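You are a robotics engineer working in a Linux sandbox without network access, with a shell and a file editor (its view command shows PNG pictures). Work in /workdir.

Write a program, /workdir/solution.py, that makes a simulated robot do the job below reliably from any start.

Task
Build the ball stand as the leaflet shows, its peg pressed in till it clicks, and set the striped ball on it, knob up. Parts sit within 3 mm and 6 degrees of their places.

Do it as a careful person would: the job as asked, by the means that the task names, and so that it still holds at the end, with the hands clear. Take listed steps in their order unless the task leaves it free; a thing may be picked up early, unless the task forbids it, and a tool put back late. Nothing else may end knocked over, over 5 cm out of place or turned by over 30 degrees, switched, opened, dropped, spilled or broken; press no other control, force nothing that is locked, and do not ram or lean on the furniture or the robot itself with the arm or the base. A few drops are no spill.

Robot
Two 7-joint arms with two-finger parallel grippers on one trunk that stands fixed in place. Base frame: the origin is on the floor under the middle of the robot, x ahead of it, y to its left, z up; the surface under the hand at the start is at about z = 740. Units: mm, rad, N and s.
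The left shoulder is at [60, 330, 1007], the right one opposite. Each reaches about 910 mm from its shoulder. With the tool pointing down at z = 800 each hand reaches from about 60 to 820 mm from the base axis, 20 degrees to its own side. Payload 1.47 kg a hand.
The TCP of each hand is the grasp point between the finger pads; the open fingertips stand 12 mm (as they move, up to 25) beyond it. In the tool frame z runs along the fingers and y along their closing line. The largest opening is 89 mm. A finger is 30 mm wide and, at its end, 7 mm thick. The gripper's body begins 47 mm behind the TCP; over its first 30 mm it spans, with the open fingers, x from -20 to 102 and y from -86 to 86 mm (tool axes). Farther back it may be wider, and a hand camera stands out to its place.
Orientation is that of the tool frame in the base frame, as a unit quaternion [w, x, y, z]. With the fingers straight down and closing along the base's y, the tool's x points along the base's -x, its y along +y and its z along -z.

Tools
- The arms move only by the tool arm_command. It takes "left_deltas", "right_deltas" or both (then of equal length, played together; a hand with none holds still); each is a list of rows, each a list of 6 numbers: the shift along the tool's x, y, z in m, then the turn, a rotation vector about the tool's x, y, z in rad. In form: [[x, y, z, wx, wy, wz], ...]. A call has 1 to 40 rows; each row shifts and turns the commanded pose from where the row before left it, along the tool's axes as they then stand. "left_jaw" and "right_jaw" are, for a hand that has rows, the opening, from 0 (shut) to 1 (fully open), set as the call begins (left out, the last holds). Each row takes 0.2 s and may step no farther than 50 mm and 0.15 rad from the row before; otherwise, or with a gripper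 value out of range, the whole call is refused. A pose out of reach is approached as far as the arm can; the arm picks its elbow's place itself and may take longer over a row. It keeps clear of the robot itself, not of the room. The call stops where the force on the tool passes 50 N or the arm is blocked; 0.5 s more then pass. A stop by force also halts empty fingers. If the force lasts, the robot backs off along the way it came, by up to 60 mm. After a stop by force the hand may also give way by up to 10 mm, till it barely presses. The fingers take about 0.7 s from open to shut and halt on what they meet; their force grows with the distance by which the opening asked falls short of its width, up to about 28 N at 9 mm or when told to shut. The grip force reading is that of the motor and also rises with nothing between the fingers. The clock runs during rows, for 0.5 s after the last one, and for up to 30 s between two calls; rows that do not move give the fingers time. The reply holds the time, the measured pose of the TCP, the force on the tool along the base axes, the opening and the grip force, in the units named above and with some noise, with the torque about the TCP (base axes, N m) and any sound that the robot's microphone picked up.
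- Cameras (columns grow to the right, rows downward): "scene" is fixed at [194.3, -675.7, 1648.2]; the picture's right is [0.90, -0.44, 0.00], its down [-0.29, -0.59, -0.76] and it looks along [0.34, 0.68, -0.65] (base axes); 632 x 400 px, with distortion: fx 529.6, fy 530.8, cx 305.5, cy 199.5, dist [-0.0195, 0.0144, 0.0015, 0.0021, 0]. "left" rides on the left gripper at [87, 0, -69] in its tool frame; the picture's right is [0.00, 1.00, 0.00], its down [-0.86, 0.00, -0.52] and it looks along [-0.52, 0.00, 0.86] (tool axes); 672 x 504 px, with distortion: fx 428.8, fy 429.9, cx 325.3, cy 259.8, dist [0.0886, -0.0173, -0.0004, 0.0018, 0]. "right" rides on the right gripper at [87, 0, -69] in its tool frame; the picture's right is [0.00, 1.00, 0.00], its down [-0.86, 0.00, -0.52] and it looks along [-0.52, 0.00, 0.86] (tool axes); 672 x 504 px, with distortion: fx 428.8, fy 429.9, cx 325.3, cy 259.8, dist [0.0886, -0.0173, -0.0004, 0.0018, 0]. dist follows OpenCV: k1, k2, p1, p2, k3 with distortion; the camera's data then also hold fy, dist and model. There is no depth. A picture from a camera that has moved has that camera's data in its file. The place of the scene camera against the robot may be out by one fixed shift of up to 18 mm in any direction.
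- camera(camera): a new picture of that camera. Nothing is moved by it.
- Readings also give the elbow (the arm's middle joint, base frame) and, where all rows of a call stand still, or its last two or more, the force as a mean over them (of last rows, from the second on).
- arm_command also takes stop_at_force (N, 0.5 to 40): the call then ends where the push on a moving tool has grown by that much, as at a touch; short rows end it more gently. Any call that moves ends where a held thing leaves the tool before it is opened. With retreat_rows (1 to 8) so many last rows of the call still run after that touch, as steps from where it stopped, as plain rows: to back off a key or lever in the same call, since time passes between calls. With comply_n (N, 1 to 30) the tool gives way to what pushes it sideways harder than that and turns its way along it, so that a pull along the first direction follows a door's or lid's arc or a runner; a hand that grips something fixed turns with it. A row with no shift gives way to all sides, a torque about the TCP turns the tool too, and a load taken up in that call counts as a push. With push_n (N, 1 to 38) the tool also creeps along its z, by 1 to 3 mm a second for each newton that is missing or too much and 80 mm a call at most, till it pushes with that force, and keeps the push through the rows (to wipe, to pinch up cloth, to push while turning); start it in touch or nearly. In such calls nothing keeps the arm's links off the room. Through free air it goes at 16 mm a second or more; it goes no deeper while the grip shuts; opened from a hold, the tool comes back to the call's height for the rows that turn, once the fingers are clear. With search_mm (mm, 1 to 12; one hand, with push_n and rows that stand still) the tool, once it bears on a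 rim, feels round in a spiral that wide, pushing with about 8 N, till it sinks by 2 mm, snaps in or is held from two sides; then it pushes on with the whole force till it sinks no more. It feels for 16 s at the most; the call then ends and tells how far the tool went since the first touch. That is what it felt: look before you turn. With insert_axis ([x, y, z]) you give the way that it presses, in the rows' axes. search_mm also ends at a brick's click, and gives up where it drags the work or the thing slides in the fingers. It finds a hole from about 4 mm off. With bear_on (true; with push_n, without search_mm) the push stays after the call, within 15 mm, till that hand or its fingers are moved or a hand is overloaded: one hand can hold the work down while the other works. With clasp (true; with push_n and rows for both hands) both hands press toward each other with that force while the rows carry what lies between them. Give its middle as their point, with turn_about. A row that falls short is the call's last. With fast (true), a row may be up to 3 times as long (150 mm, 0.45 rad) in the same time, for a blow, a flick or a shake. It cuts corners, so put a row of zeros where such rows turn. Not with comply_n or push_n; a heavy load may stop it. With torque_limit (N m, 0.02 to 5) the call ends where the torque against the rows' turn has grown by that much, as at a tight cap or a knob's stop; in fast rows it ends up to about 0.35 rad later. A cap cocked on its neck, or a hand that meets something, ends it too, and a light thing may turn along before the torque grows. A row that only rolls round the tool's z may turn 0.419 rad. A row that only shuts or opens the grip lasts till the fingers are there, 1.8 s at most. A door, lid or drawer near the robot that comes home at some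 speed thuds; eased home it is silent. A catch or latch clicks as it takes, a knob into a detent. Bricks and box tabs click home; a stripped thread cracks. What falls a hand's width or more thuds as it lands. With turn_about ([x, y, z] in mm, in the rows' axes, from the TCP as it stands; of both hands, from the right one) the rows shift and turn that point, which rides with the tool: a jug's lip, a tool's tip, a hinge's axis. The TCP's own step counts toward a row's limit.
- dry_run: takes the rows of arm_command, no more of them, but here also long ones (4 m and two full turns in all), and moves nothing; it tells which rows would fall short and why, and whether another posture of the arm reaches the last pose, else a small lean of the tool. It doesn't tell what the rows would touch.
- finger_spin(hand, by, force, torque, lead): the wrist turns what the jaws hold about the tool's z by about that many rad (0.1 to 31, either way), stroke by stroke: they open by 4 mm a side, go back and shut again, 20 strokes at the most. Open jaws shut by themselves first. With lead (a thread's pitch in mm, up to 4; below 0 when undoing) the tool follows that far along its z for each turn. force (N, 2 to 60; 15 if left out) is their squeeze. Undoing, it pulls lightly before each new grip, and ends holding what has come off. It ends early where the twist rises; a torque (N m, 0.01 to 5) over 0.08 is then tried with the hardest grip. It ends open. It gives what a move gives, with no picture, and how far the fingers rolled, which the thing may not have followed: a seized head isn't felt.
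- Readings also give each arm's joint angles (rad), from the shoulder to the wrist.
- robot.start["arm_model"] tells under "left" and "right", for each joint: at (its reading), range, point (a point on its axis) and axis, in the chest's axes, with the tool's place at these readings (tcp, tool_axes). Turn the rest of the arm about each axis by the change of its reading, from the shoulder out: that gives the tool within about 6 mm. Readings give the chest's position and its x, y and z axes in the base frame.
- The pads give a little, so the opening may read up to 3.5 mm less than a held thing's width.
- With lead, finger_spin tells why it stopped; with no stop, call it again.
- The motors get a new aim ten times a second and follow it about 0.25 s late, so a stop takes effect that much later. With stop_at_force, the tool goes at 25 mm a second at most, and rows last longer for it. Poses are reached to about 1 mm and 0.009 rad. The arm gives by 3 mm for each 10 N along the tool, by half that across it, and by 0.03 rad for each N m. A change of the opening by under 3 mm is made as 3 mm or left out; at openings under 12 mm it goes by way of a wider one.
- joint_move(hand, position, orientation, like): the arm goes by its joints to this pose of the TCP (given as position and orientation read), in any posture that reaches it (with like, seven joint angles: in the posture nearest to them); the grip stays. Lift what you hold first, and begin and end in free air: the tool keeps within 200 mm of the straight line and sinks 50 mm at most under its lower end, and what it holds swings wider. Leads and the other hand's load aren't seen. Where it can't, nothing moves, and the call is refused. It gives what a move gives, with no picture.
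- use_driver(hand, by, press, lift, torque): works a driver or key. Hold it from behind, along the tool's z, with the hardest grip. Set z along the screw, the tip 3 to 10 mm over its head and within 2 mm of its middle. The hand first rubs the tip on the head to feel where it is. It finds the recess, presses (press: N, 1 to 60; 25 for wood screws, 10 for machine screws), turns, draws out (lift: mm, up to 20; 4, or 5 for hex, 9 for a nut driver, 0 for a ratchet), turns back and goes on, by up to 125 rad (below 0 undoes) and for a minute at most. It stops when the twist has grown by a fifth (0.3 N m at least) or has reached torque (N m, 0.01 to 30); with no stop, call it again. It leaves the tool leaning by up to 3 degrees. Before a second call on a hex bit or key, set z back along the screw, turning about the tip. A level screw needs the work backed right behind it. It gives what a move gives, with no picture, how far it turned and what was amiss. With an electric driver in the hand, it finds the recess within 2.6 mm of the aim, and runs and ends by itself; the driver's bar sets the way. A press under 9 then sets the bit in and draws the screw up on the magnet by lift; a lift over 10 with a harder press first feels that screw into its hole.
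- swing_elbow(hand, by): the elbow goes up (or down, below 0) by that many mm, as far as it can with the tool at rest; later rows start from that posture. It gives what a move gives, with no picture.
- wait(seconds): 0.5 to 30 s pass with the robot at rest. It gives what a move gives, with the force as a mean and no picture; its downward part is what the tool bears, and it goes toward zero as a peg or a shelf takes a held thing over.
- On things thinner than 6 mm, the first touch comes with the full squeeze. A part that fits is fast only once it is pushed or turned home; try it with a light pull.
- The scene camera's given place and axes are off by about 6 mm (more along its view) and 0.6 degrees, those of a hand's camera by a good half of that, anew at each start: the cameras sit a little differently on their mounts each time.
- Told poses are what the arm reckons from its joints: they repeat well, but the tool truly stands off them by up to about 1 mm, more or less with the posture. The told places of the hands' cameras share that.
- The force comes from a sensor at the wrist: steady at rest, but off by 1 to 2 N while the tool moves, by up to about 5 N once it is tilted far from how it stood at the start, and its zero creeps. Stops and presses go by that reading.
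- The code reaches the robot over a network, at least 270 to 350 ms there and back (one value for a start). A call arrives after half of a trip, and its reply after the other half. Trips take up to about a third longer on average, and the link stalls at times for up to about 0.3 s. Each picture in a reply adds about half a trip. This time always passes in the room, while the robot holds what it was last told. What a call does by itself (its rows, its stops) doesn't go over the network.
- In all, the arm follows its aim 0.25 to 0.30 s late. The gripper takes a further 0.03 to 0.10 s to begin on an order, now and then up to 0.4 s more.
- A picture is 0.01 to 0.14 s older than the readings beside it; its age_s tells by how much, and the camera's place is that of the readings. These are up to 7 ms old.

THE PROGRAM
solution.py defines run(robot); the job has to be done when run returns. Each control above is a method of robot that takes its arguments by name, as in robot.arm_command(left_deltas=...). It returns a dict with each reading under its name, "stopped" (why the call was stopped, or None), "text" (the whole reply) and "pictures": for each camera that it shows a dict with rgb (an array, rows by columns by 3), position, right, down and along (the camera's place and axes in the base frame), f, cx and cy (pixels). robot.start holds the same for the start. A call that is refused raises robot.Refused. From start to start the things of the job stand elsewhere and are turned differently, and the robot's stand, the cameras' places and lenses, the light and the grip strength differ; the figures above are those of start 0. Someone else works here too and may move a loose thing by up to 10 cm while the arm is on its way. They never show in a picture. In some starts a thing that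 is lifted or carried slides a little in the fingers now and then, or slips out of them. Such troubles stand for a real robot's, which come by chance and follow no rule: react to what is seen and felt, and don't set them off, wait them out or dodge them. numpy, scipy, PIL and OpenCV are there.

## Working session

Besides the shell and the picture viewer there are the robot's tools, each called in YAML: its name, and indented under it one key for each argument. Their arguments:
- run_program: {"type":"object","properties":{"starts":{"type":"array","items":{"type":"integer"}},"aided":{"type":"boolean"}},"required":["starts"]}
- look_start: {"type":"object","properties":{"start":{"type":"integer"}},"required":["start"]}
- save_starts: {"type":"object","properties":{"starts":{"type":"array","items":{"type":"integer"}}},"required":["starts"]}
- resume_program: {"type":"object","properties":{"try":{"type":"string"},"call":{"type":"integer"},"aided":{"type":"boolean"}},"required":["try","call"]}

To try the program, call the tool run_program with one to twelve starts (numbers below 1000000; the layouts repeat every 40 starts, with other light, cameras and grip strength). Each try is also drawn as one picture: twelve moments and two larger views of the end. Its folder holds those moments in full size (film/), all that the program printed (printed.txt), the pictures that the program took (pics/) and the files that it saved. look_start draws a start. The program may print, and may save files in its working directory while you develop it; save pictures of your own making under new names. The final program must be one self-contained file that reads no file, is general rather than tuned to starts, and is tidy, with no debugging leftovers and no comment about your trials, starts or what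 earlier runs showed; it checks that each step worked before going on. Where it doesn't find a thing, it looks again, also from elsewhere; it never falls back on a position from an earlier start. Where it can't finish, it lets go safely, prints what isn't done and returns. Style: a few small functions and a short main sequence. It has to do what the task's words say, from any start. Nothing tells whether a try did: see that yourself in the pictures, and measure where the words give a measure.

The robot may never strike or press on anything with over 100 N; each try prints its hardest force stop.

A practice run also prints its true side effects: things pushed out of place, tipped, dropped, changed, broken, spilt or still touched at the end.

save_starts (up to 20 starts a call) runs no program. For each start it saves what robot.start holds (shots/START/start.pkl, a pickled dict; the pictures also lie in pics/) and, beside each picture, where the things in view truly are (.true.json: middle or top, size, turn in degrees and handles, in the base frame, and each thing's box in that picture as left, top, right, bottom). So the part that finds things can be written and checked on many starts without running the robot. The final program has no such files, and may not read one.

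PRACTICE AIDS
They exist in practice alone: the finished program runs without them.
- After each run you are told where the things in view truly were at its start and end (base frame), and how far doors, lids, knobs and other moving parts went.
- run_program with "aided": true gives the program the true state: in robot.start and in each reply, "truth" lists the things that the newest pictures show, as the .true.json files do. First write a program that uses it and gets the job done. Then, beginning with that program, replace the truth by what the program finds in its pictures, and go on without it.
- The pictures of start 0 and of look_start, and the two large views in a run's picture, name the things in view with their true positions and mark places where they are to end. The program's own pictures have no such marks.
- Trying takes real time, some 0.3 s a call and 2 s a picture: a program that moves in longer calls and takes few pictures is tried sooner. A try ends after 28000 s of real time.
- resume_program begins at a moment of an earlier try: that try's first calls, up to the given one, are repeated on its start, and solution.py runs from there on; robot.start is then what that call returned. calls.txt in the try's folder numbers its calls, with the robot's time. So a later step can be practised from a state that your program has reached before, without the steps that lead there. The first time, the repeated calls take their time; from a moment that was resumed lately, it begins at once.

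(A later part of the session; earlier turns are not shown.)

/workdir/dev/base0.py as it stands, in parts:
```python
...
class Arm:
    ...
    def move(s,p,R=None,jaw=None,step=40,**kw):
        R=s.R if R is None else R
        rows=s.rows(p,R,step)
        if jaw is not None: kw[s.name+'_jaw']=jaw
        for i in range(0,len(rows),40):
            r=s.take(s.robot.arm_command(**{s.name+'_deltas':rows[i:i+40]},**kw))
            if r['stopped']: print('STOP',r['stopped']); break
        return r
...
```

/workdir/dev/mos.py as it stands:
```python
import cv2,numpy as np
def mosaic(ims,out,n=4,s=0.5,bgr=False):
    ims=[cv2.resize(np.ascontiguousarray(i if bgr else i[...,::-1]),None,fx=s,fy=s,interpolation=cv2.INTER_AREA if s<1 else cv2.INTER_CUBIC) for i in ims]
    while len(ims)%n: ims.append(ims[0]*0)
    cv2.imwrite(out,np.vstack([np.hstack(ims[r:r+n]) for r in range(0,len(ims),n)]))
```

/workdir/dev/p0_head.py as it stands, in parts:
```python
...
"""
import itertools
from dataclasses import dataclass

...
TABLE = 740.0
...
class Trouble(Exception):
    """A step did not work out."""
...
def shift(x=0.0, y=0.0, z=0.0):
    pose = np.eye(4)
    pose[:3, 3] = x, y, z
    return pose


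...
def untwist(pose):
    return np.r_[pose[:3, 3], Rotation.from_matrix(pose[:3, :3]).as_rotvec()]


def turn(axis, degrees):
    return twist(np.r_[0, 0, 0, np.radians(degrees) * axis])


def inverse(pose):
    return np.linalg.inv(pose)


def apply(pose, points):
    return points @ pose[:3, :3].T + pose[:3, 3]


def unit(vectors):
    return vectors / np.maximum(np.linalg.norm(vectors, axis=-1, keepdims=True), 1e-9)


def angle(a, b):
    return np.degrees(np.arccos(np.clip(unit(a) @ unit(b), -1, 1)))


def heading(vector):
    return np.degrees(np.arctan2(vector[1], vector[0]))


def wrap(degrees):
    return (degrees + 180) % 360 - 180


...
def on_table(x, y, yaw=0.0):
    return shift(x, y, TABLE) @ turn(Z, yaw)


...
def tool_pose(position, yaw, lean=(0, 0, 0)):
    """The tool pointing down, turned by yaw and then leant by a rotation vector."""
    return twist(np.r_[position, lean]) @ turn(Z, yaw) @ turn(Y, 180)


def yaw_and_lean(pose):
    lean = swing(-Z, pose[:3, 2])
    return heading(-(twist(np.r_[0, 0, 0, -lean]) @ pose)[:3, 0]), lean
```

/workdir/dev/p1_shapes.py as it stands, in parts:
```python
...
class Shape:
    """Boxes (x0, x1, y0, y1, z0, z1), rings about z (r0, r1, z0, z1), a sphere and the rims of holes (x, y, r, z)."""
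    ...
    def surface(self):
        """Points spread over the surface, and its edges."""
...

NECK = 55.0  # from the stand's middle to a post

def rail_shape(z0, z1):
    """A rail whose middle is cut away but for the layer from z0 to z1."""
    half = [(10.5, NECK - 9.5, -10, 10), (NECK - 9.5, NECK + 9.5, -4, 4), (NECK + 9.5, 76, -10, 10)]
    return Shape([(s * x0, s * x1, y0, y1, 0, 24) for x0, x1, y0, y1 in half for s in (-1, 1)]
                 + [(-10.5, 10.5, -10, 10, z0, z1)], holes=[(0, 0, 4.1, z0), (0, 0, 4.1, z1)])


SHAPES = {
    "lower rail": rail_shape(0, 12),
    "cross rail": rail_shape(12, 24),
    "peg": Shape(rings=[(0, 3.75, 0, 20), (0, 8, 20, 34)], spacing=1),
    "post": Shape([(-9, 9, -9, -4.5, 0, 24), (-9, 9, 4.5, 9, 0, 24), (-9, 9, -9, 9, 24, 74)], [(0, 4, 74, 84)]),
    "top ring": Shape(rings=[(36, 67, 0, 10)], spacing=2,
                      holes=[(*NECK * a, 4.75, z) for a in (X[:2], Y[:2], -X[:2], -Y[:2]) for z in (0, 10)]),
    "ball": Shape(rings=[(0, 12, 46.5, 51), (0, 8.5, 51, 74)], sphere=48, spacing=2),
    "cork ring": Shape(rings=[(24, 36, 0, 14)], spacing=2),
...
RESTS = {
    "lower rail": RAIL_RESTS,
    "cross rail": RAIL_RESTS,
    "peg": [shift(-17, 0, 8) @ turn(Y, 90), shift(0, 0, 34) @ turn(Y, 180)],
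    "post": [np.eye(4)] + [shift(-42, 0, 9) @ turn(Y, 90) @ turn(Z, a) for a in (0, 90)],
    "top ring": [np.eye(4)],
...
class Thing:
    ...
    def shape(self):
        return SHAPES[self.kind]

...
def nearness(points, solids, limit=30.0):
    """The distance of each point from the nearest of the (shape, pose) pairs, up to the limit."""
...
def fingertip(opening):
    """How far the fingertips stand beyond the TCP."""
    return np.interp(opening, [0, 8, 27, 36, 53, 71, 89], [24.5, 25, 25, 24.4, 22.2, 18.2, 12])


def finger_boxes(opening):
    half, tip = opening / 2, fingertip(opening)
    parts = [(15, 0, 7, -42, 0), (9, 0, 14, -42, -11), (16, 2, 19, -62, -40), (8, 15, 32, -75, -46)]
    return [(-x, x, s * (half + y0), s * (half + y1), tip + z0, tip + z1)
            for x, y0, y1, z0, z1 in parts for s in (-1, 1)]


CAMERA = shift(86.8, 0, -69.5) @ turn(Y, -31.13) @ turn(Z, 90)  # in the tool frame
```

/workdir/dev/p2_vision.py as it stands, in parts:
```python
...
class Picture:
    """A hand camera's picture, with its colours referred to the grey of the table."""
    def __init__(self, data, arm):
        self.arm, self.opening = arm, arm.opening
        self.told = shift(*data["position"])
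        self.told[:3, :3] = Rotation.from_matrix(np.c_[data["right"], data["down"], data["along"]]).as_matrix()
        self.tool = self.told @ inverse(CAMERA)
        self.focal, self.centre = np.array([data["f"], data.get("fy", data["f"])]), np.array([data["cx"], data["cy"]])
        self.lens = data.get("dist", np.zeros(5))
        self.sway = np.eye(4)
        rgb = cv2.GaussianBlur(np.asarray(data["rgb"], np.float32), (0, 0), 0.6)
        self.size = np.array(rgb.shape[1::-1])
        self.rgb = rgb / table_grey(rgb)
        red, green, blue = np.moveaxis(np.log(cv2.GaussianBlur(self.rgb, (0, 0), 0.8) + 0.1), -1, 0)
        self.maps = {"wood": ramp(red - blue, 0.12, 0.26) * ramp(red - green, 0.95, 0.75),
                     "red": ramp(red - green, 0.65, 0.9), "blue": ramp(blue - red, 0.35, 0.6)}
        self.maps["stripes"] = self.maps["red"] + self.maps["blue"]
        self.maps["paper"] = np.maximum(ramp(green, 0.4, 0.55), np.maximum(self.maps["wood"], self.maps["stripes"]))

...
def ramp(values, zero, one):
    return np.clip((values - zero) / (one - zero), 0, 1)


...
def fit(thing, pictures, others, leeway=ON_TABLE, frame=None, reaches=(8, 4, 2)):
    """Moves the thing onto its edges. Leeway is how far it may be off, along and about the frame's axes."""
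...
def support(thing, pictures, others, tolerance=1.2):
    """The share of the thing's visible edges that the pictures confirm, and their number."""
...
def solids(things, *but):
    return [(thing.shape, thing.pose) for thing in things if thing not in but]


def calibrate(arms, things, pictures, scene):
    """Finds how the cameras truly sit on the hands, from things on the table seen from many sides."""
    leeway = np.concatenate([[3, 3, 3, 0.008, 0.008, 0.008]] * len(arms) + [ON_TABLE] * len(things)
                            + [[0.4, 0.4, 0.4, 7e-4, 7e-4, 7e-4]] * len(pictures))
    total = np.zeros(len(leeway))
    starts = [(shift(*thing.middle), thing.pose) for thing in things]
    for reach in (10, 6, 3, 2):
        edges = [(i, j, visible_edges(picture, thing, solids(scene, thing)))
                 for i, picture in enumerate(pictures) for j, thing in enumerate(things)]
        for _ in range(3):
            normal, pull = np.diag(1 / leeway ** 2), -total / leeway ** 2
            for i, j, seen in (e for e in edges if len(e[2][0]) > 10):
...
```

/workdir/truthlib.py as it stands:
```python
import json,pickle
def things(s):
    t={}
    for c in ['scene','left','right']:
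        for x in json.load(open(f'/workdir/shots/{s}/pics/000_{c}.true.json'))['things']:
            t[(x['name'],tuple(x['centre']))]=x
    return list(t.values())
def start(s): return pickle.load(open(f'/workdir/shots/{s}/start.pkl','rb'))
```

```bash
cd /workdir; python - <<'E'
import re
s=open('dev/p1_shapes.py').read()
s=s.replace('NECK = 55.0','NECK = 54.0')
s=s.replace('holes=[(0, 0, 4.1, z0), (0, 0, 4.1, z1)])','holes=[(0, 0, 4, z0), (0, 0, 4, z1)])')
s=s.replace('Shape(rings=[(0, 3.75, 0, 20), (0, 8, 20, 34)], spacing=1)','Shape(rings=[(0, 3.5, 0.5, 20), (0, 7.9, 20, 33.7)], spacing=1)')
s=s.replace('(*NECK * a, 4.75, z)','(*NECK * a, 4.6, z)')
s=s.replace('[(0, 4, 74, 84)]','[(0, 4, 74, 83)]')
s=s.replace('rings=[(0, 12, 46.5, 51), (0, 8.5, 51, 74)]','rings=[(0, 12.6, 46.5, 50.3), (0, 8.8, 50.3, 73)]')
open('dev/p1_shapes.py','w').write(s)
s=open('dev/p2_vision.py').read()
s=s.replace('[[0.4, 0.4, 0.4, 7e-4, 7e-4, 7e-4]]','[[0.2, 0.2, 0.2, 3e-4, 3e-4, 3e-4]]')
s=s.replace('''        self.focal, self.centre = np.array([data["f"], data.get("fy", data["f"])]), np.array([data["cx"], data["cy"]])
''','''        self.focal = np.array([data["f"], data.get("fy", data["f"])])
        self.centre = np.array([data["cx"], data["cy"]]) - 0.5
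''')
open('dev/p2_vision.py','w').write(s)
s=open('dev/p0_head.py').read()
s=s.replace('import itertools\n','import functools\nimport itertools\n')
open('dev/p0_head.py','w').write(s)
E
cat > dev/p4_arm.py <<'E'


# ---------------------------------------------------------------- arms

WIDEST = 88.8
HOME_JOINTS = [-0.38, -0.25, 0, 2.2, 0, 1.2, -0.38]


class Arm:
    def __init__(self, robot, name):
        self.robot, self.name = robot, name
        self.side = 1 if name == "left" else -1
        self.shoulder = np.array([60, 330 * self.side, 1007.0])
        self.home = tool_pose([430, 480 * self.side, 1030], 180)
        self.mount = self.offset = np.eye(4)
        self.held = self.hold = None
        self.read(robot.start)

    def read(self, reply):
        self.reply = reply
        self.told = shift(*reply[self.name + "_position"])
        self.told[:3, :3] = Rotation.from_quat(np.roll(reply[self.name + "_orientation"], -1)).as_matrix()
        self.opening = reply[self.name + "_opening"]
        self.roll = np.degrees(reply[self.name + "_joint angles"][6])
        self.follow()
        return reply

    def follow(self):
        self.pose = self.told @ self.offset
        if self.held:
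            self.held.pose = self.pose @ self.hold

    def look(self):
        """Takes a picture, and from now on reckons the tool's pose as the camera's data do."""
        data = self.robot.camera(camera=self.name)["pictures"][self.name]
        picture = Picture(data, self)
        KEEP(picture, data)
        self.offset = inverse(self.told) @ picture.tool
        self.follow()
        return picture

    def route(self, *goals):
        """Poses a row apart through the goals. The wrist turns the way round that its joint allows."""
        def winding(pose, about):
            yaw, lean = yaw_and_lean(pose)
            middle = heading(pose[:3, 3] - self.shoulder) + 180 + about
            return np.r_[pose[:3, 3], middle + wrap(yaw - middle), lean]
        poses, last = [self.pose], winding(self.pose, 0.5 * self.side * self.roll)
        for goal in (winding(goal, 0) for goal in goals):
            step = goal - last
            count = int(max(np.linalg.norm(step[:3]) / 40, (np.radians(abs(step[3])) + np.linalg.norm(step[4:])) / 0.14))
            poses += [tool_pose(p[:3], p[3], p[4:]) for p in np.linspace(last, goal, count + 2)[1:]]
            last = goal
        return poses

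    def play(self, poses, opening=None, **options):
        """Moves through the poses and settles. Returns why the move was cut short, or None."""
        rows = rows_through(poses + poses[-1:])
        if opening is not None:
            options[self.name + "_jaw"] = float(np.clip(opening / WIDEST, 0, 1))
        for first in range(0, len(rows), 40):
            reply = self.read(self.robot.arm_command(**{self.name + "_deltas": rows[first:first + 40]}, **options))
            LOGCALL(self, poses[-1], opening, options)
            if reply["stopped"]:
                return reply["stopped"]
        return None

    def go(self, *goals, **options):
        return self.play(self.route(*goals), **options)

    def grip(self, opening):
        self.play([self.pose] * 5, opening)

    def reaches(self, *goals):
        poses = self.route(*goals)
        poses = poses[:-1:len(poses) // 38 + 1] + poses[-1:]
        reply = self.robot.dry_run(**{self.name + "_deltas": rows_through(poses)})
        if self.name + " hand would fall short" in reply: LOG('dry', reply['text'])
        return self.name + " hand would fall short" not in reply

    def reset_posture(self):
        quaternion = np.roll(Rotation.from_matrix(self.home[:3, :3]).as_quat(), 1)
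        self.read(self.robot.joint_move(hand=self.name, position=self.home[:3, 3].tolist(),
                                        orientation=quaternion.tolist(), like=HOME_JOINTS))

    def strain(self, poses):
        """How awkward each of the tool poses is for this arm; infinite where it is out of reach."""
        along = poses[..., :3, 2]
        wrist = poses[..., :3, 3] - 247 * along - self.shoulder
        depth = np.sum(wrist * along, axis=-1)
        across = np.linalg.norm(wrist - depth[..., None] * along, axis=-1)
        stretch = np.hypot(depth, across - 76)
        lean = np.degrees(np.arccos(np.clip(-along[..., 2], -1, 1)))
        camera = poses[..., :2, 0] + along[..., :2] * poses[..., 2:3, 0] / np.maximum(1 - along[..., 2:], 1e-6)
        outward = np.sum(camera * unit(poses[..., :2, 3] - self.shoulder[:2]), axis=-1)
        cost = (lean / 20) ** 2 + ramp(stretch, 560, 640) * 4 + ramp(outward, 0, -0.8) * 2
        return np.where((stretch < 640) & (stretch > 230) & (lean < 62) & (outward > -0.8), cost, np.inf)


def rows_through(poses):
    return [(untwist(inverse(a) @ b) * [1e-3, 1e-3, 1e-3, 1, 1, 1]).tolist() for a, b in zip(poses, poses[1:])]


def raised(pose, height):
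    return shift(z=height) @ pose


def backed(pose, distance):
    return pose @ shift(z=-distance)


@functools.cache
def gripper_points(opening):
    """Points on the surface of the fingers, the gripper with its camera and the wrist, in the tool frame."""
    links = [(-10, 10, s * (opening / 2 + 15), s * (opening / 2 + 50), -90, -28) for s in (-1, 1)]
    body = [(-24, 24, -54, 54, -90, -45), (-39, 39, -54, 54, -150, -90), (-62, -33, -35, 35, -122, -78),
            (72, 112, -18, 18, -102, -56), (30, 95, -18, 18, -135, -95)]
    bulk = Shape(links + body, [(40, 44, -200, -150), (116, 120, -300, -210)], spacing=2.2)
    return np.r_[Shape(finger_boxes(opening), spacing=0.7).surface(), bulk.surface()]
E
cat > dev/p5_plan.py <<'E'


# ---------------------------------------------------------------- planning

@dataclass(eq=False)
class Grasp:
    pose: np.ndarray  # of the tool, in the thing's frame
    width: float
    cost: float


# Where each kind can be pinched: a frame with y along the closing line, the width, how far the fingertips may
# pass that point, and a cost.
RAIL_PINCHES = [(shift(x, 0, 12) @ turn(X, a), width, 8, cost + a / 90) for x, cost in ((30, 0), (64, 3))
                for a, width in ((0, 20), (90, 24))]
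PINCHES = {
    "lower rail": RAIL_PINCHES,
    "cross rail": RAIL_PINCHES,
    "peg": [(shift(z=28), 16, 7, 0)],
    "post": [(shift(z=62), 18, 12, 0), (shift(z=62) @ turn(Z, 90), 18, 12, 1)],
    "top ring": [(turn(Z, a) @ shift(0, 50, 5), 34.3, 3.5, cost) for a, cost in ((45, 0), (15, 3), (75, 3))],
    "ball": [(shift(z=63), 17.6, 10, 0)],
}
FOLDS = {"lower rail": 2, "cross rail": 2, "peg": 24, "post": 2, "top ring": 4, "ball": 24}
SLACK = 16  # how much wider than a thing the fingers are opened round it
HOVER = 80  # how far the tool stands back for a look


def alike(kind, poses):
    """All the poses that look the same as the given ones."""
    return np.array([pose @ turn(Z, 360 * i / FOLDS[kind]) for pose in poses for i in range(FOLDS[kind])])


@functools.cache
def grasps(kind):
    """The grasps at which the gripper itself stays clear of the thing."""
    found = []
    for frame, width, deepest, cost in PINCHES[kind]:
        points = gripper_points(round(width + 7))[::3]
        for pitch, flip, side, share in itertools.product(range(0, 360, 10), (0, 180), (0, -9, 9), (1, 0.7, 0.4)):
            pose = frame @ turn(Y, pitch) @ turn(Z, flip) @ shift(side, 0, share * deepest - fingertip(width))
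            if nearness(apply(pose, points), [(SHAPES[kind], np.eye(4))], 3).min() > 1:
                found.append(Grasp(pose, width, cost + abs(side) / 6 + 4 * (1 - share)))
    return found


def room(poses, points, obstacles, limit=15.0):
    """The least gap between the points, carried through the poses, and the obstacles."""
    gap = limit
    for pose in poses:
        gap = min(gap, nearness(apply(pose, points), obstacles, limit).min())
        if gap < 2:
            break
    return gap


def crowding(tool, grasp, obstacles):
    """A cost for how narrowly the open gripper gets to the pose and away; infinite if it does not."""
    points = gripper_points(round(grasp.width + SLACK))
    if apply(tool, points)[:, 2].min() < TABLE + 1.2:
        return np.inf
    gap = room([tool, *(move(tool, d) for d in (25, 50, HOVER) for move in (backed, raised))], points, obstacles)
    return np.inf if gap < 2 else 12 / gap - 0.8


def stations(arm, poses, choices):
    """The tool's pose and a first cost for each pose of a thing (rows) and each grasp (columns)."""
    tools = poses[:, None] @ np.array([grasp.pose for grasp in choices])
    tip = np.array([fingertip(grasp.width) for grasp in choices])
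    half = np.array([grasp.width + SLACK for grasp in choices]) / 2 + 7
    up = tools[..., 2, :]
    lowest = up[..., 3] + tip * up[..., 2] - 15 * np.abs(up[..., 0]) - half * np.abs(up[..., 1])
    return tools, np.where(lowest > TABLE + 1.2, arm.strain(tools), np.inf)


@dataclass(eq=False)
class Move:
    arm: Arm
    grasp: Grasp
    pick: np.ndarray  # poses of the thing
    place: np.ndarray


def moves(arms, thing, goals, obstacles, suits=None):
    """Yields ways to take the thing to one of the goals in one grasp, the best first.

    The costly check for collisions is made only for the candidate that is best so far.
    """
    choices = [grasp for grasp in grasps(thing.kind) if not suits or suits(grasp)]
    ends = alike(thing.kind, [thing.pose]), alike(thing.kind, goals)
    tables = [[np.concatenate(column, axis=1) for column in zip(*(stations(arm, poses, choices) for arm in arms))]
              for poses in ends]
    base = np.tile([grasp.cost for grasp in choices], len(arms))
    total = base + sum(cost.min(axis=0) for _, cost in tables)
    checked = set()
    while np.isfinite(total.min()) and len(checked) < 1500:
        column = total.argmin()
        grasp, rows = choices[column % len(choices)], [cost[:, column].argmin() for _, cost in tables]
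        end = next((end for end in (0, 1) if (end, rows[end], column) not in checked), None)
        if end is None:
            LOG('move', thing.kind, 'cost', total[column], len(checked))
            yield Move(arms[column // len(choices)], grasp, ends[0][rows[0]], ends[1][rows[1]])
            total += 3 * (np.abs(total - total[column]) < 1.5)
            base[column] = np.inf
        else:
            tools, cost = tables[end]
            checked.add((end, rows[end], column))
            cost[rows[end], column] += crowding(tools[rows[end], column], grasp, obstacles)
        total[column] = base[column] + sum(cost[:, column].min() for _, cost in tables)
E
cat > dev/dbg.py <<'E'


import pickle, time as _time
np.set_printoptions(suppress=True, precision=2, linewidth=200)
_log = open('log.txt', 'w'); _pics = []; _t0 = _time.time(); _truth = [None]; _n = [0]
def LOG(*a):
    print('%4d' % (_time.time() - _t0), *[round(x, 2) if isinstance(x, float) else x for x in a], file=_log, flush=True)
def KEEP(picture, data):
    picture.index = len(_pics); _pics.append(1)
    d = dict(data); d.update(hand=picture.arm.name, opening=picture.opening)
    d['rgb'] = cv2.imencode('.png', data['rgb'][..., ::-1])[1]
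    picture.data = d
    LOG('picture', picture.index)
def SNAP(picture, things, tag=''):
    d = dict(picture.data); d.update(mount=picture.arm.mount, things=[(t.kind, t.pose.copy()) for t in things], tag=tag)
    with open('snaps.pkl', 'ab') as f: pickle.dump((picture.index, d), f)
def LOGCALL(arm, goal, opening, options):
    r = arm.reply; n = arm.name
    extra = [l for l in r['text'].split('\n') if not l.startswith(('left_', 'right_', 'time_s', 'chest', 'stopped'))]
    LOG('  call', n[0], r['time_s'], arm.pose[:3, 3].round(1), 'err', untwist(inverse(goal) @ arm.pose) * [1, 1, 1, 57.3, 57.3, 57.3], 'F', r[n + '_wrist_force'], 'open', r[n + '_opening'], r[n + '_grip_force'],
        {k: v for k, v in options.items() if 'jaw' not in k} or '', (r['stopped'] or '')[:110], [e[:200] for e in extra] or '')
def P(pose):
    return '%s yaw %.1f tilt %.1f' % (pose[:3, 3].round(2), heading(pose[:3, 0]), angle(pose[:3, 2], Z))
def D(a, b):
    return untwist(inverse(a) @ b) * [1, 1, 1, 57.3, 57.3, 57.3]
E
python - <<'E'
exec(open('/workdir/dev/off.py').read())
import os; os.chdir('/tmp')
for f in ['dbg','p4_arm','p5_plan']: exec(open(f'/workdir/dev/{f}.py').read())
print(len(gripper_points(34)))
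for k in PINCHES:
    t=time.time(); print(k,len(grasps(k)),time.time()-t)
for t in truthlib.things(13): print(t)
E
```

```text
8965
lower rail 1996 2.2400972843170166
cross rail 1996 2.209693670272827
peg 648 0.407900333404541
post 1238 0.8650994300842285
top ring 528 1.9141669273376465
ball 236 0.5527462959289551
{'name': 'lower rail', 'centre': [690.0, 25.0, 752.0], 'size': [152.0, 20.0, 24.0], 'yaw': 40.0, 'tilt': 0, 'foot_top_z': [740.0, 764.0], 'box': [474, 311, 534, 382]}
{'name': 'cross rail', 'centre': [434.0, 239.0, 752.0], 'size': [152.0, 20.0, 24.0], 'yaw': -56.0, 'tilt': 0, 'foot_top_z': [740.0, 764.0]}
{'name': 'slotted post', 'centre': [603.0, 139.0, 782.0], 'size': [18.0, 18.0, 84.0], 'yaw': -1.0, 'tilt': 0, 'foot_top_z': [740.0, 824.0], 'box': [637, 287, 680, 341]}
{'name': 'slotted post', 'centre': [558.0, 160.0, 782.0], 'size': [18.0, 18.0, 84.0], 'yaw': -58.0, 'tilt': 0, 'foot_top_z': [740.0, 824.0]}
{'name': 'slotted post', 'centre': [704.0, 161.0, 782.0], 'size': [18.0, 18.0, 84.0], 'yaw': -97.0, 'tilt': 0, 'foot_top_z': [740.0, 824.0], 'box': [624, 359, 682, 426]}
{'name': 'slotted post', 'centre': [613.0, 263.0, 782.0], 'size': [18.0, 18.0, 84.0], 'yaw': 21.0, 'tilt': 0, 'foot_top_z': [740.0, 824.0]}
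{'name': 'top ring', 'centre': [835.0, -220.0, 745.0], 'size': [134.0, 134.0, 10.0], 'yaw': 35.0, 'tilt': 0, 'foot_top_z': [740.0, 750.0], 'box': [255, 401, 357, 474]}
{'name': 'striped ball', 'centre': [828.0, -418.0, 781.0], 'size': [96.0, 96.0, 122.0], 'yaw': 161.0, 'tilt': 124, 'foot_top_z': [692.0, 869.0], 'box': [132, 425, 194, 518]}
{'name': 'locking peg', 'centre': [512.0, 113.0, 748.0], 'size': [16.0, 16.0, 34.0], 'yaw': -44.0, 'tilt': 91, 'foot_top_z': [740.0, 756.0], 'box': [640, 203, 680, 235]}
{'name': 'peg block', 'centre': [525.0, -155.0, 752.0], 'size': [50.0, 50.0, 24.0], 'yaw': -90.0, 'tilt': 0, 'foot_top_z': [740.0, 764.0], 'box': [341, 205, 398, 262]}
{'name': 'cork ring', 'centre': [575.0, -315.0, 747.0], 'size': [72.0, 72.0, 14.0], 'yaw': -90.0, 'tilt': 0, 'foot_top_z': [740.0, 754.0], 'box': [169, 241, 245, 308]}
```

```bash
cd /workdir; cat > dev/e1.py <<'E'


# ---------------------------------------------------------------- experiment

VIEWS = [((480, 340, 1140), 180, 31), ((720, 340, 1140), 180, 31), ((720, 70, 1140), 180, 31), ((480, 70, 1140), 180, 31),
         ((400, 170, 1080), 20, 0), ((590, 30, 1020), 90, 0), ((620, 400, 1020), 270, 0)]
KIND={'lower rail':'lower rail','cross rail':'cross rail','slotted post':'post','top ring':'top ring','peg block':'block','cork ring':'cork ring','locking peg':'peg','striped ball':'ball','leaflet':'leaflet'}
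def from_truth(T):
    out=[]
    for t in T:
        k=KIND.get(t['name'])
        if k is None or any(o.kind==k and np.linalg.norm(o.c-t['centre'])<3 for o in out): continue
        th=Thing(k,on_table(*t['centre'][:2],t['yaw'])@RESTS[k][0]); th.c=np.array(t['centre'])
        if k=='leaflet':
            if abs(t['centre'][1])>450: continue
            th.pose=on_table(*t['centre'][:2],t['yaw']+90)@shift(-96)@RESTS[k][0]
        if k=='ball': th.pose[2,3]=t['centre'][2]-13
        out.append(th)
    return out

def viewpoint(eye, yaw, pitch):
    facing = turn(Z, yaw) @ turn(Y, pitch + 180)
    return shift(*(eye - apply(facing, CAMERA[:3, 3]))) @ facing

class Cell:
    def __init__(self, robot):
        self.robot = robot
        self.arms = [Arm(robot, name) for name in ("left", "right")]
        self.things = []
    def obstacles(self, *but):
        return [thing.solid for thing in self.things if thing not in but]
    def of(self, kind):
        return [thing for thing in self.things if thing.kind == kind]

def way(cell, arm, goal, start=None):
    start = arm.pose if start is None else start
    points = gripper_points(round(max(arm.opening, 50)))[::4]
    if arm.held:
        points = np.r_[points, apply(arm.hold, arm.held.shape.surface())]
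    for level in range(900, 1160, 30):
        ends = [raised(pose, max(level - pose[2, 3], 0)) for pose in (start, goal)]
        crossing = arm.route(*ends)[len(arm.route(ends[0])) - 1:]
        if min(apply(pose, points)[:, 2].min() for pose in crossing) > TABLE + 135 and room(crossing, points, cell.obstacles(arm.held), 20) >= 20:
            break
    return [*ends, goal]

def travel(cell, arm, goal, **options):
    if arm.go(*way(cell, arm, goal), **options):
        raise Trouble("stopped on the way")

def park(cell, arm):
    travel(cell, arm, arm.home, opening=WIDEST)
    arm.reset_posture()

def refit(cell, thing, picture, tag, **kw):
    before = thing.pose.copy()
    s = fit(thing, [picture], solids(cell.things, thing), **kw)
    LOG('fit', tag, thing.kind, P(thing.pose), 'd', D(before, thing.pose), 'support %.2f %d' % s)
    return s[0]

def truth(arm, name):
    for t in arm.robot.camera(camera=arm.name).get('truth') or []:
        if KIND.get(t['name']) in name: LOG('   truth', t['name'], t['centre'], t['yaw'], t['tilt'])

def creep(arm, goal, direction, distances, **options):
    for d in distances:
        stop = arm.play([arm.pose, shift(*(-d * direction)) @ goal], **options)
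        if stop: return stop

def pick(cell, thing, move):
    arm, grasp = move.arm, move.grasp
    thing.pose = move.pick
    travel(cell, arm, backed(thing.pose @ grasp.pose, HOVER), opening=grasp.width + SLACK)
    picture = arm.look()
    s = refit(cell, thing, picture, 'hover', reaches=(12, 6, 3, 2))
    SNAP(picture, cell.things, 'hover')
    if s < 0.45: raise Trouble('lost')
    tool = thing.pose @ grasp.pose
    arm.go(backed(tool, 45))
    creep(arm, tool, tool[:3, 2], (8, 3, 0), stop_at_force=6)
    arm.grip(0)
    picture = arm.look()
    centred = arm.pose @ shift(y=-(inverse(arm.pose) @ thing.pose @ grasp.pose)[1, 3]) @ inverse(arm.pose)
    thing.pose = on_table(0, 0) @ shift(*centred[:2, 3], -TABLE) @ thing.pose
    refit(cell, thing, picture, 'gripped', reaches=(6, 3, 2))
    SNAP(picture, cell.things, 'gripped')
    arm.held, arm.hold = thing, inverse(arm.pose) @ thing.pose
    LOG('hold vs plan', D(inverse(grasp.pose), arm.hold), 'in tool', untwist(arm.hold @ grasp.pose)*[1,1,1,57.3,57.3,57.3])
    arm.go(raised(arm.pose, 30))

IN_HAND = np.array([3, 1, 3, 0.01, 0.05, 0.01])
def check_hold(cell, arm, picture):
    thing = arm.held
    before = thing.pose.copy()
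    LOG('held support', support(thing, [picture], solids(cell.things, thing)))
    s = fit(thing, [picture], solids(cell.things, thing), IN_HAND, arm.pose @ shift(z=15), (6, 3, 2))
    LOG('held free fit', untwist(inverse(arm.pose) @ thing.pose @ inverse(arm.hold))*[1,1,1,57.3,57.3,57.3], s)
    thing.pose = before

def release(arm, grasp):
    arm.held = None
    arm.grip(grasp.width + SLACK)
    arm.go(backed(arm.pose, HOVER))

def put(cell, thing, move):
    arm = move.arm
    tool = move.place @ inverse(arm.hold)
    travel(cell, arm, raised(tool, 30))
    picture = arm.look(); check_hold(cell, arm, picture); SNAP(picture, cell.things, 'put')
    creep(arm, tool, -Z, (6, 3, -2), stop_at_force=3)
    release(arm, move.grasp)
    picture = arm.look()
    thing.pose = move.place
    refit(cell, thing, picture, 'put down')
    SNAP(picture, cell.things, 'put down')

def seat(cell, thing, move, target, entry, depth=None):
    arm = move.arm
    relative = inverse(target.pose) @ move.place
    tool = lambda: target.pose @ relative @ inverse(arm.hold)
    travel(cell, arm, raised(tool(), entry + 30))
    picture = arm.look(); check_hold(cell, arm, picture); refit(cell, target, picture, 'high'); SNAP(picture, cell.things, 'high')
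    creep(arm, tool(), -Z, (entry + 12, entry + 8))
    picture = arm.look(); check_hold(cell, arm, picture); refit(cell, target, picture, 'low', reaches=(4, 2)); SNAP(picture, cell.things, 'low')
    creep(arm, tool(), -Z, (entry + 5, entry + 2))
    stop = creep(arm, tool(), -Z, (entry - 3, -2 if depth is None else entry - depth), stop_at_force=4)
    LOG('SEAT', thing.kind, 'left', D(tool(), arm.pose), stop)
    picture = arm.look(); SNAP(picture, cell.things, 'seated')
    release(arm, move.grasp)
    picture = arm.look()
    if depth is None:
        thing.pose = target.pose @ relative
        refit(cell, thing, picture, 'seated')
    refit(cell, target, picture, 'after')
    LOG('RESULT', D(target.pose @ relative, thing.pose))
    SNAP(picture, cell.things, 'after')
    truth(arm, (thing.kind, target.kind))

def choose(cell, thing, goals, suits=None):
    for move in itertools.islice(moves(cell.arms, thing, goals, cell.obstacles(thing), suits), 12):
        a, b = move.pick @ move.grasp.pose, move.place @ move.grasp.pose
        LOG('try', move.arm.name, P(a), '->', P(b), move.grasp.cost)
        if move.arm.reaches(raised(backed(a, HOVER), 60), a, raised(a, 120), raised(b, 120), b, backed(b, HOVER)):
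            return move

def upright(grasp):
    return grasp.pose[2, 2] < -0.999

def bring(cell, thing, goal, suits, spots):
    move = choose(cell, thing, [goal], suits)
    if not move:
        for pose in [on_table(*spot, yaw) @ RESTS[thing.kind][0] for spot in spots for yaw in (0, 45, -45, 90, -90)]:
            if next(moves(cell.arms, Thing(thing.kind, pose), [goal], cell.obstacles(thing), suits), None):
                first = choose(cell, thing, [pose])
                if first:
                    pick(cell, thing, first); put(cell, thing, first); park(cell, first.arm)
                    break
        move = choose(cell, thing, [goal], suits)
    pick(cell, thing, move)
    return move

def free_spots(cell, radius, *but):
    grid = np.stack(np.meshgrid(np.arange(380, 640, 10.), np.arange(-300, 301, 10.)), -1).reshape(-1, 2)
    gap = np.min([nearness(np.c_[grid, np.full(len(grid), TABLE + z)], cell.obstacles(*but), 200) for z in (5, 50)], axis=0)
    cost = np.maximum(radius + 70 - gap, 0) / 10 + np.linalg.norm(grid - [450, 0], axis=1) / 100
    return grid[np.argsort(cost)]

def run(robot):
    cell = Cell(robot)
    T = list(robot.start['truth'])
    for arm in cell.arms: park(cell, arm)
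    pictures = []
    for arm in cell.arms:
        for (x, y, z), yaw, pitch in VIEWS:
            arm.go(viewpoint(np.array([x, y * arm.side, z]), yaw * arm.side, pitch)); pictures.append(arm.look())
        park(cell, arm)
    T += robot.camera(camera='scene')['truth']
    cell.things = from_truth(T)
    LOG([t.kind for t in cell.things])
    calibrate(cell.arms, [t for t in cell.things if t.kind not in ('leaflet', 'ball')], pictures, [t for t in cell.things if t.kind != 'leaflet'])
    for arm in cell.arms: LOG('mount', untwist(arm.mount) * [1, 1, 1, 57.3, 57.3, 57.3])
    lower, cross, peg, ring, ball = (cell.of(k)[0] for k in ('lower rail', 'cross rail', 'peg', 'top ring', 'ball'))
    site = free_spots(cell, 76, lower)[0]
    move = choose(cell, lower, [on_table(*site, 45)]); pick(cell, lower, move); put(cell, lower, move); park(cell, move.arm)
    move = bring(cell, cross, lower.pose @ turn(Z, 90), lambda g: upright(g) and g.cost < 1 and inverse(g.pose)[0, 3] > 0, free_spots(cell, 76, cross)[:1])
    seat(cell, cross, move, lower, 12); park(cell, move.arm)
    move = bring(cell, peg, lower.pose @ shift(z=13), lambda g: 25 < angle(g.pose[:3, 2], -Z) < 45 and g.pose[2, 0] < 0, free_spots(cell, 30, peg)[:1])
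    move.place = move.place @ shift(z=-9)
    seat(cell, peg, move, lower, 20, 8)
    arm = move.arm
    tool = tool_pose(apply(lower.pose, np.array([0, 0, 38 + 24.5])), 180)
    travel(cell, arm, raised(tool, 50), opening=0)
    peg.pose = lower.pose @ shift(z=12)
    picture = arm.look(); SNAP(picture, cell.things, 'press')
    creep(arm, tool, -Z, (25, 20)); creep(arm, tool, -Z, (0,), stop_at_force=3)
    for i in range(9):
        arm.play([arm.pose, raised(arm.pose, -1.5)], stop_at_force=40)
    picture = arm.look(); SNAP(picture, cell.things, 'pressed')
    arm.go(raised(arm.pose, 60))
    peg.pose = lower.pose @ shift(z=4)
    picture = arm.look(); SNAP(picture, cell.things, 'pressed up'); truth(arm, ('peg',))
    park(cell, arm)
    for post, (rail, s) in zip(cell.of('post'), itertools.product((lower, cross), (1, -1))):
        move = bring(cell, post, rail.pose @ shift(s * NECK), lambda g: upright(g) and g.cost < 1, free_spots(cell, 30, post)[:1])
        seat(cell, post, move, rail, 24); park(cell, move.arm)
    move = bring(cell, ring, lower.pose @ shift(z=74), lambda g: upright(g) and g.cost < 1, free_spots(cell, 70, ring)[:1])
    seat(cell, ring, move, lower, 10); park(cell, move.arm)
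    move = bring(cell, ball, lower.pose @ shift(z=115.7), None, free_spots(cell, 50, ball)[:1])
    seat(cell, ball, move, ring, 10); park(cell, move.arm)
E
cat dev/p0_head.py dev/dbg.py dev/p1_shapes.py dev/p2_vision.py dev/p4_arm.py dev/p5_plan.py dev/e1.py > solution.py; python -c "import py_compile;py_compile.compile('solution.py')"
```

```text
(no output)
```

run_program:
  starts: [3]
  aided: true

```text
start 3: the program crashed; ended at 223 s after 106 calls; force stops 0; side effects: none; picture: runs/009_start3/film.png
truly, at the start (base frame, mm): lower rail middle [439.0, 30.0, 752.0], turned -13.0 degrees; cross rail middle [558.0, 333.0, 752.0], turned -17.0 degrees; slotted post middle [557.0, 178.0, 782.0], turned 11.0 degrees; slotted post middle [459.0, 144.0, 782.0], turned -92.0 degrees; slotted post middle [520.0, 208.0, 782.0], turned -78.0 degrees; slotted post middle [518.0, 143.0, 782.0], turned -25.0 degrees; top ring middle [703.0, -203.0, 745.0], turned 177.0 degrees; striped ball middle [410.0, -238.0, 801.0], turned -162.0 degrees; locking peg middle [683.0, -47.0, 748.0], turned 43.0 degrees; peg block middle [525.0, -155.0, 752.0], turned -90.0 degrees; cork ring middle [575.0, -315.0, 747.0], turned -90.0 degrees; leaflet middle [814.0, 303.0, 873.0], turned -97.0 degrees
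truly, at the end (base frame, mm): lower rail middle [410.0, -11.0, 752.0], turned 45.0 degrees; cross rail middle [410.0, -12.0, 752.0], turned -45.0 degrees; slotted post middle [557.0, 178.0, 782.0], turned 11.0 degrees; slotted post middle [459.0, 144.0, 782.0], turned -92.0 degrees; slotted post middle [520.0, 208.0, 782.0], turned -78.0 degrees; slotted post middle [518.0, 143.0, 782.0], turned -25.0 degrees; top ring middle [703.0, -203.0, 745.0], turned 177.0 degrees; striped ball middle [410.0, -238.0, 801.0], turned -162.0 degrees; peg block middle [525.0, -155.0, 752.0], turned -90.0 degrees; cork ring middle [575.0, -315.0, 747.0], turned -90.0 degrees; leaflet middle [814.0, 303.0, 873.0], turned -97.0 degrees
Traceback (most recent call last):
  File "solution.py", line 907, in run
    move = bring(cell, peg, lower.pose @ shift(z=13), lambda g: 25 < angle(g.pose[:3, 2], -Z) < 45 and g.pose[2, 0] < 0, free_spots(cell, 30, peg)[:1])
  File "solution.py", line 879, in bring
    pick(cell, thing, move)
    ~~~~^^^^^^^^^^^^^^^^^^^
  File "solution.py", line 797, in pick
    if s < 0.45: raise Trouble('lost')
                 ^^^^^^^^^^^^^^^^^^^^^
<run_path>.Trouble: lost
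```

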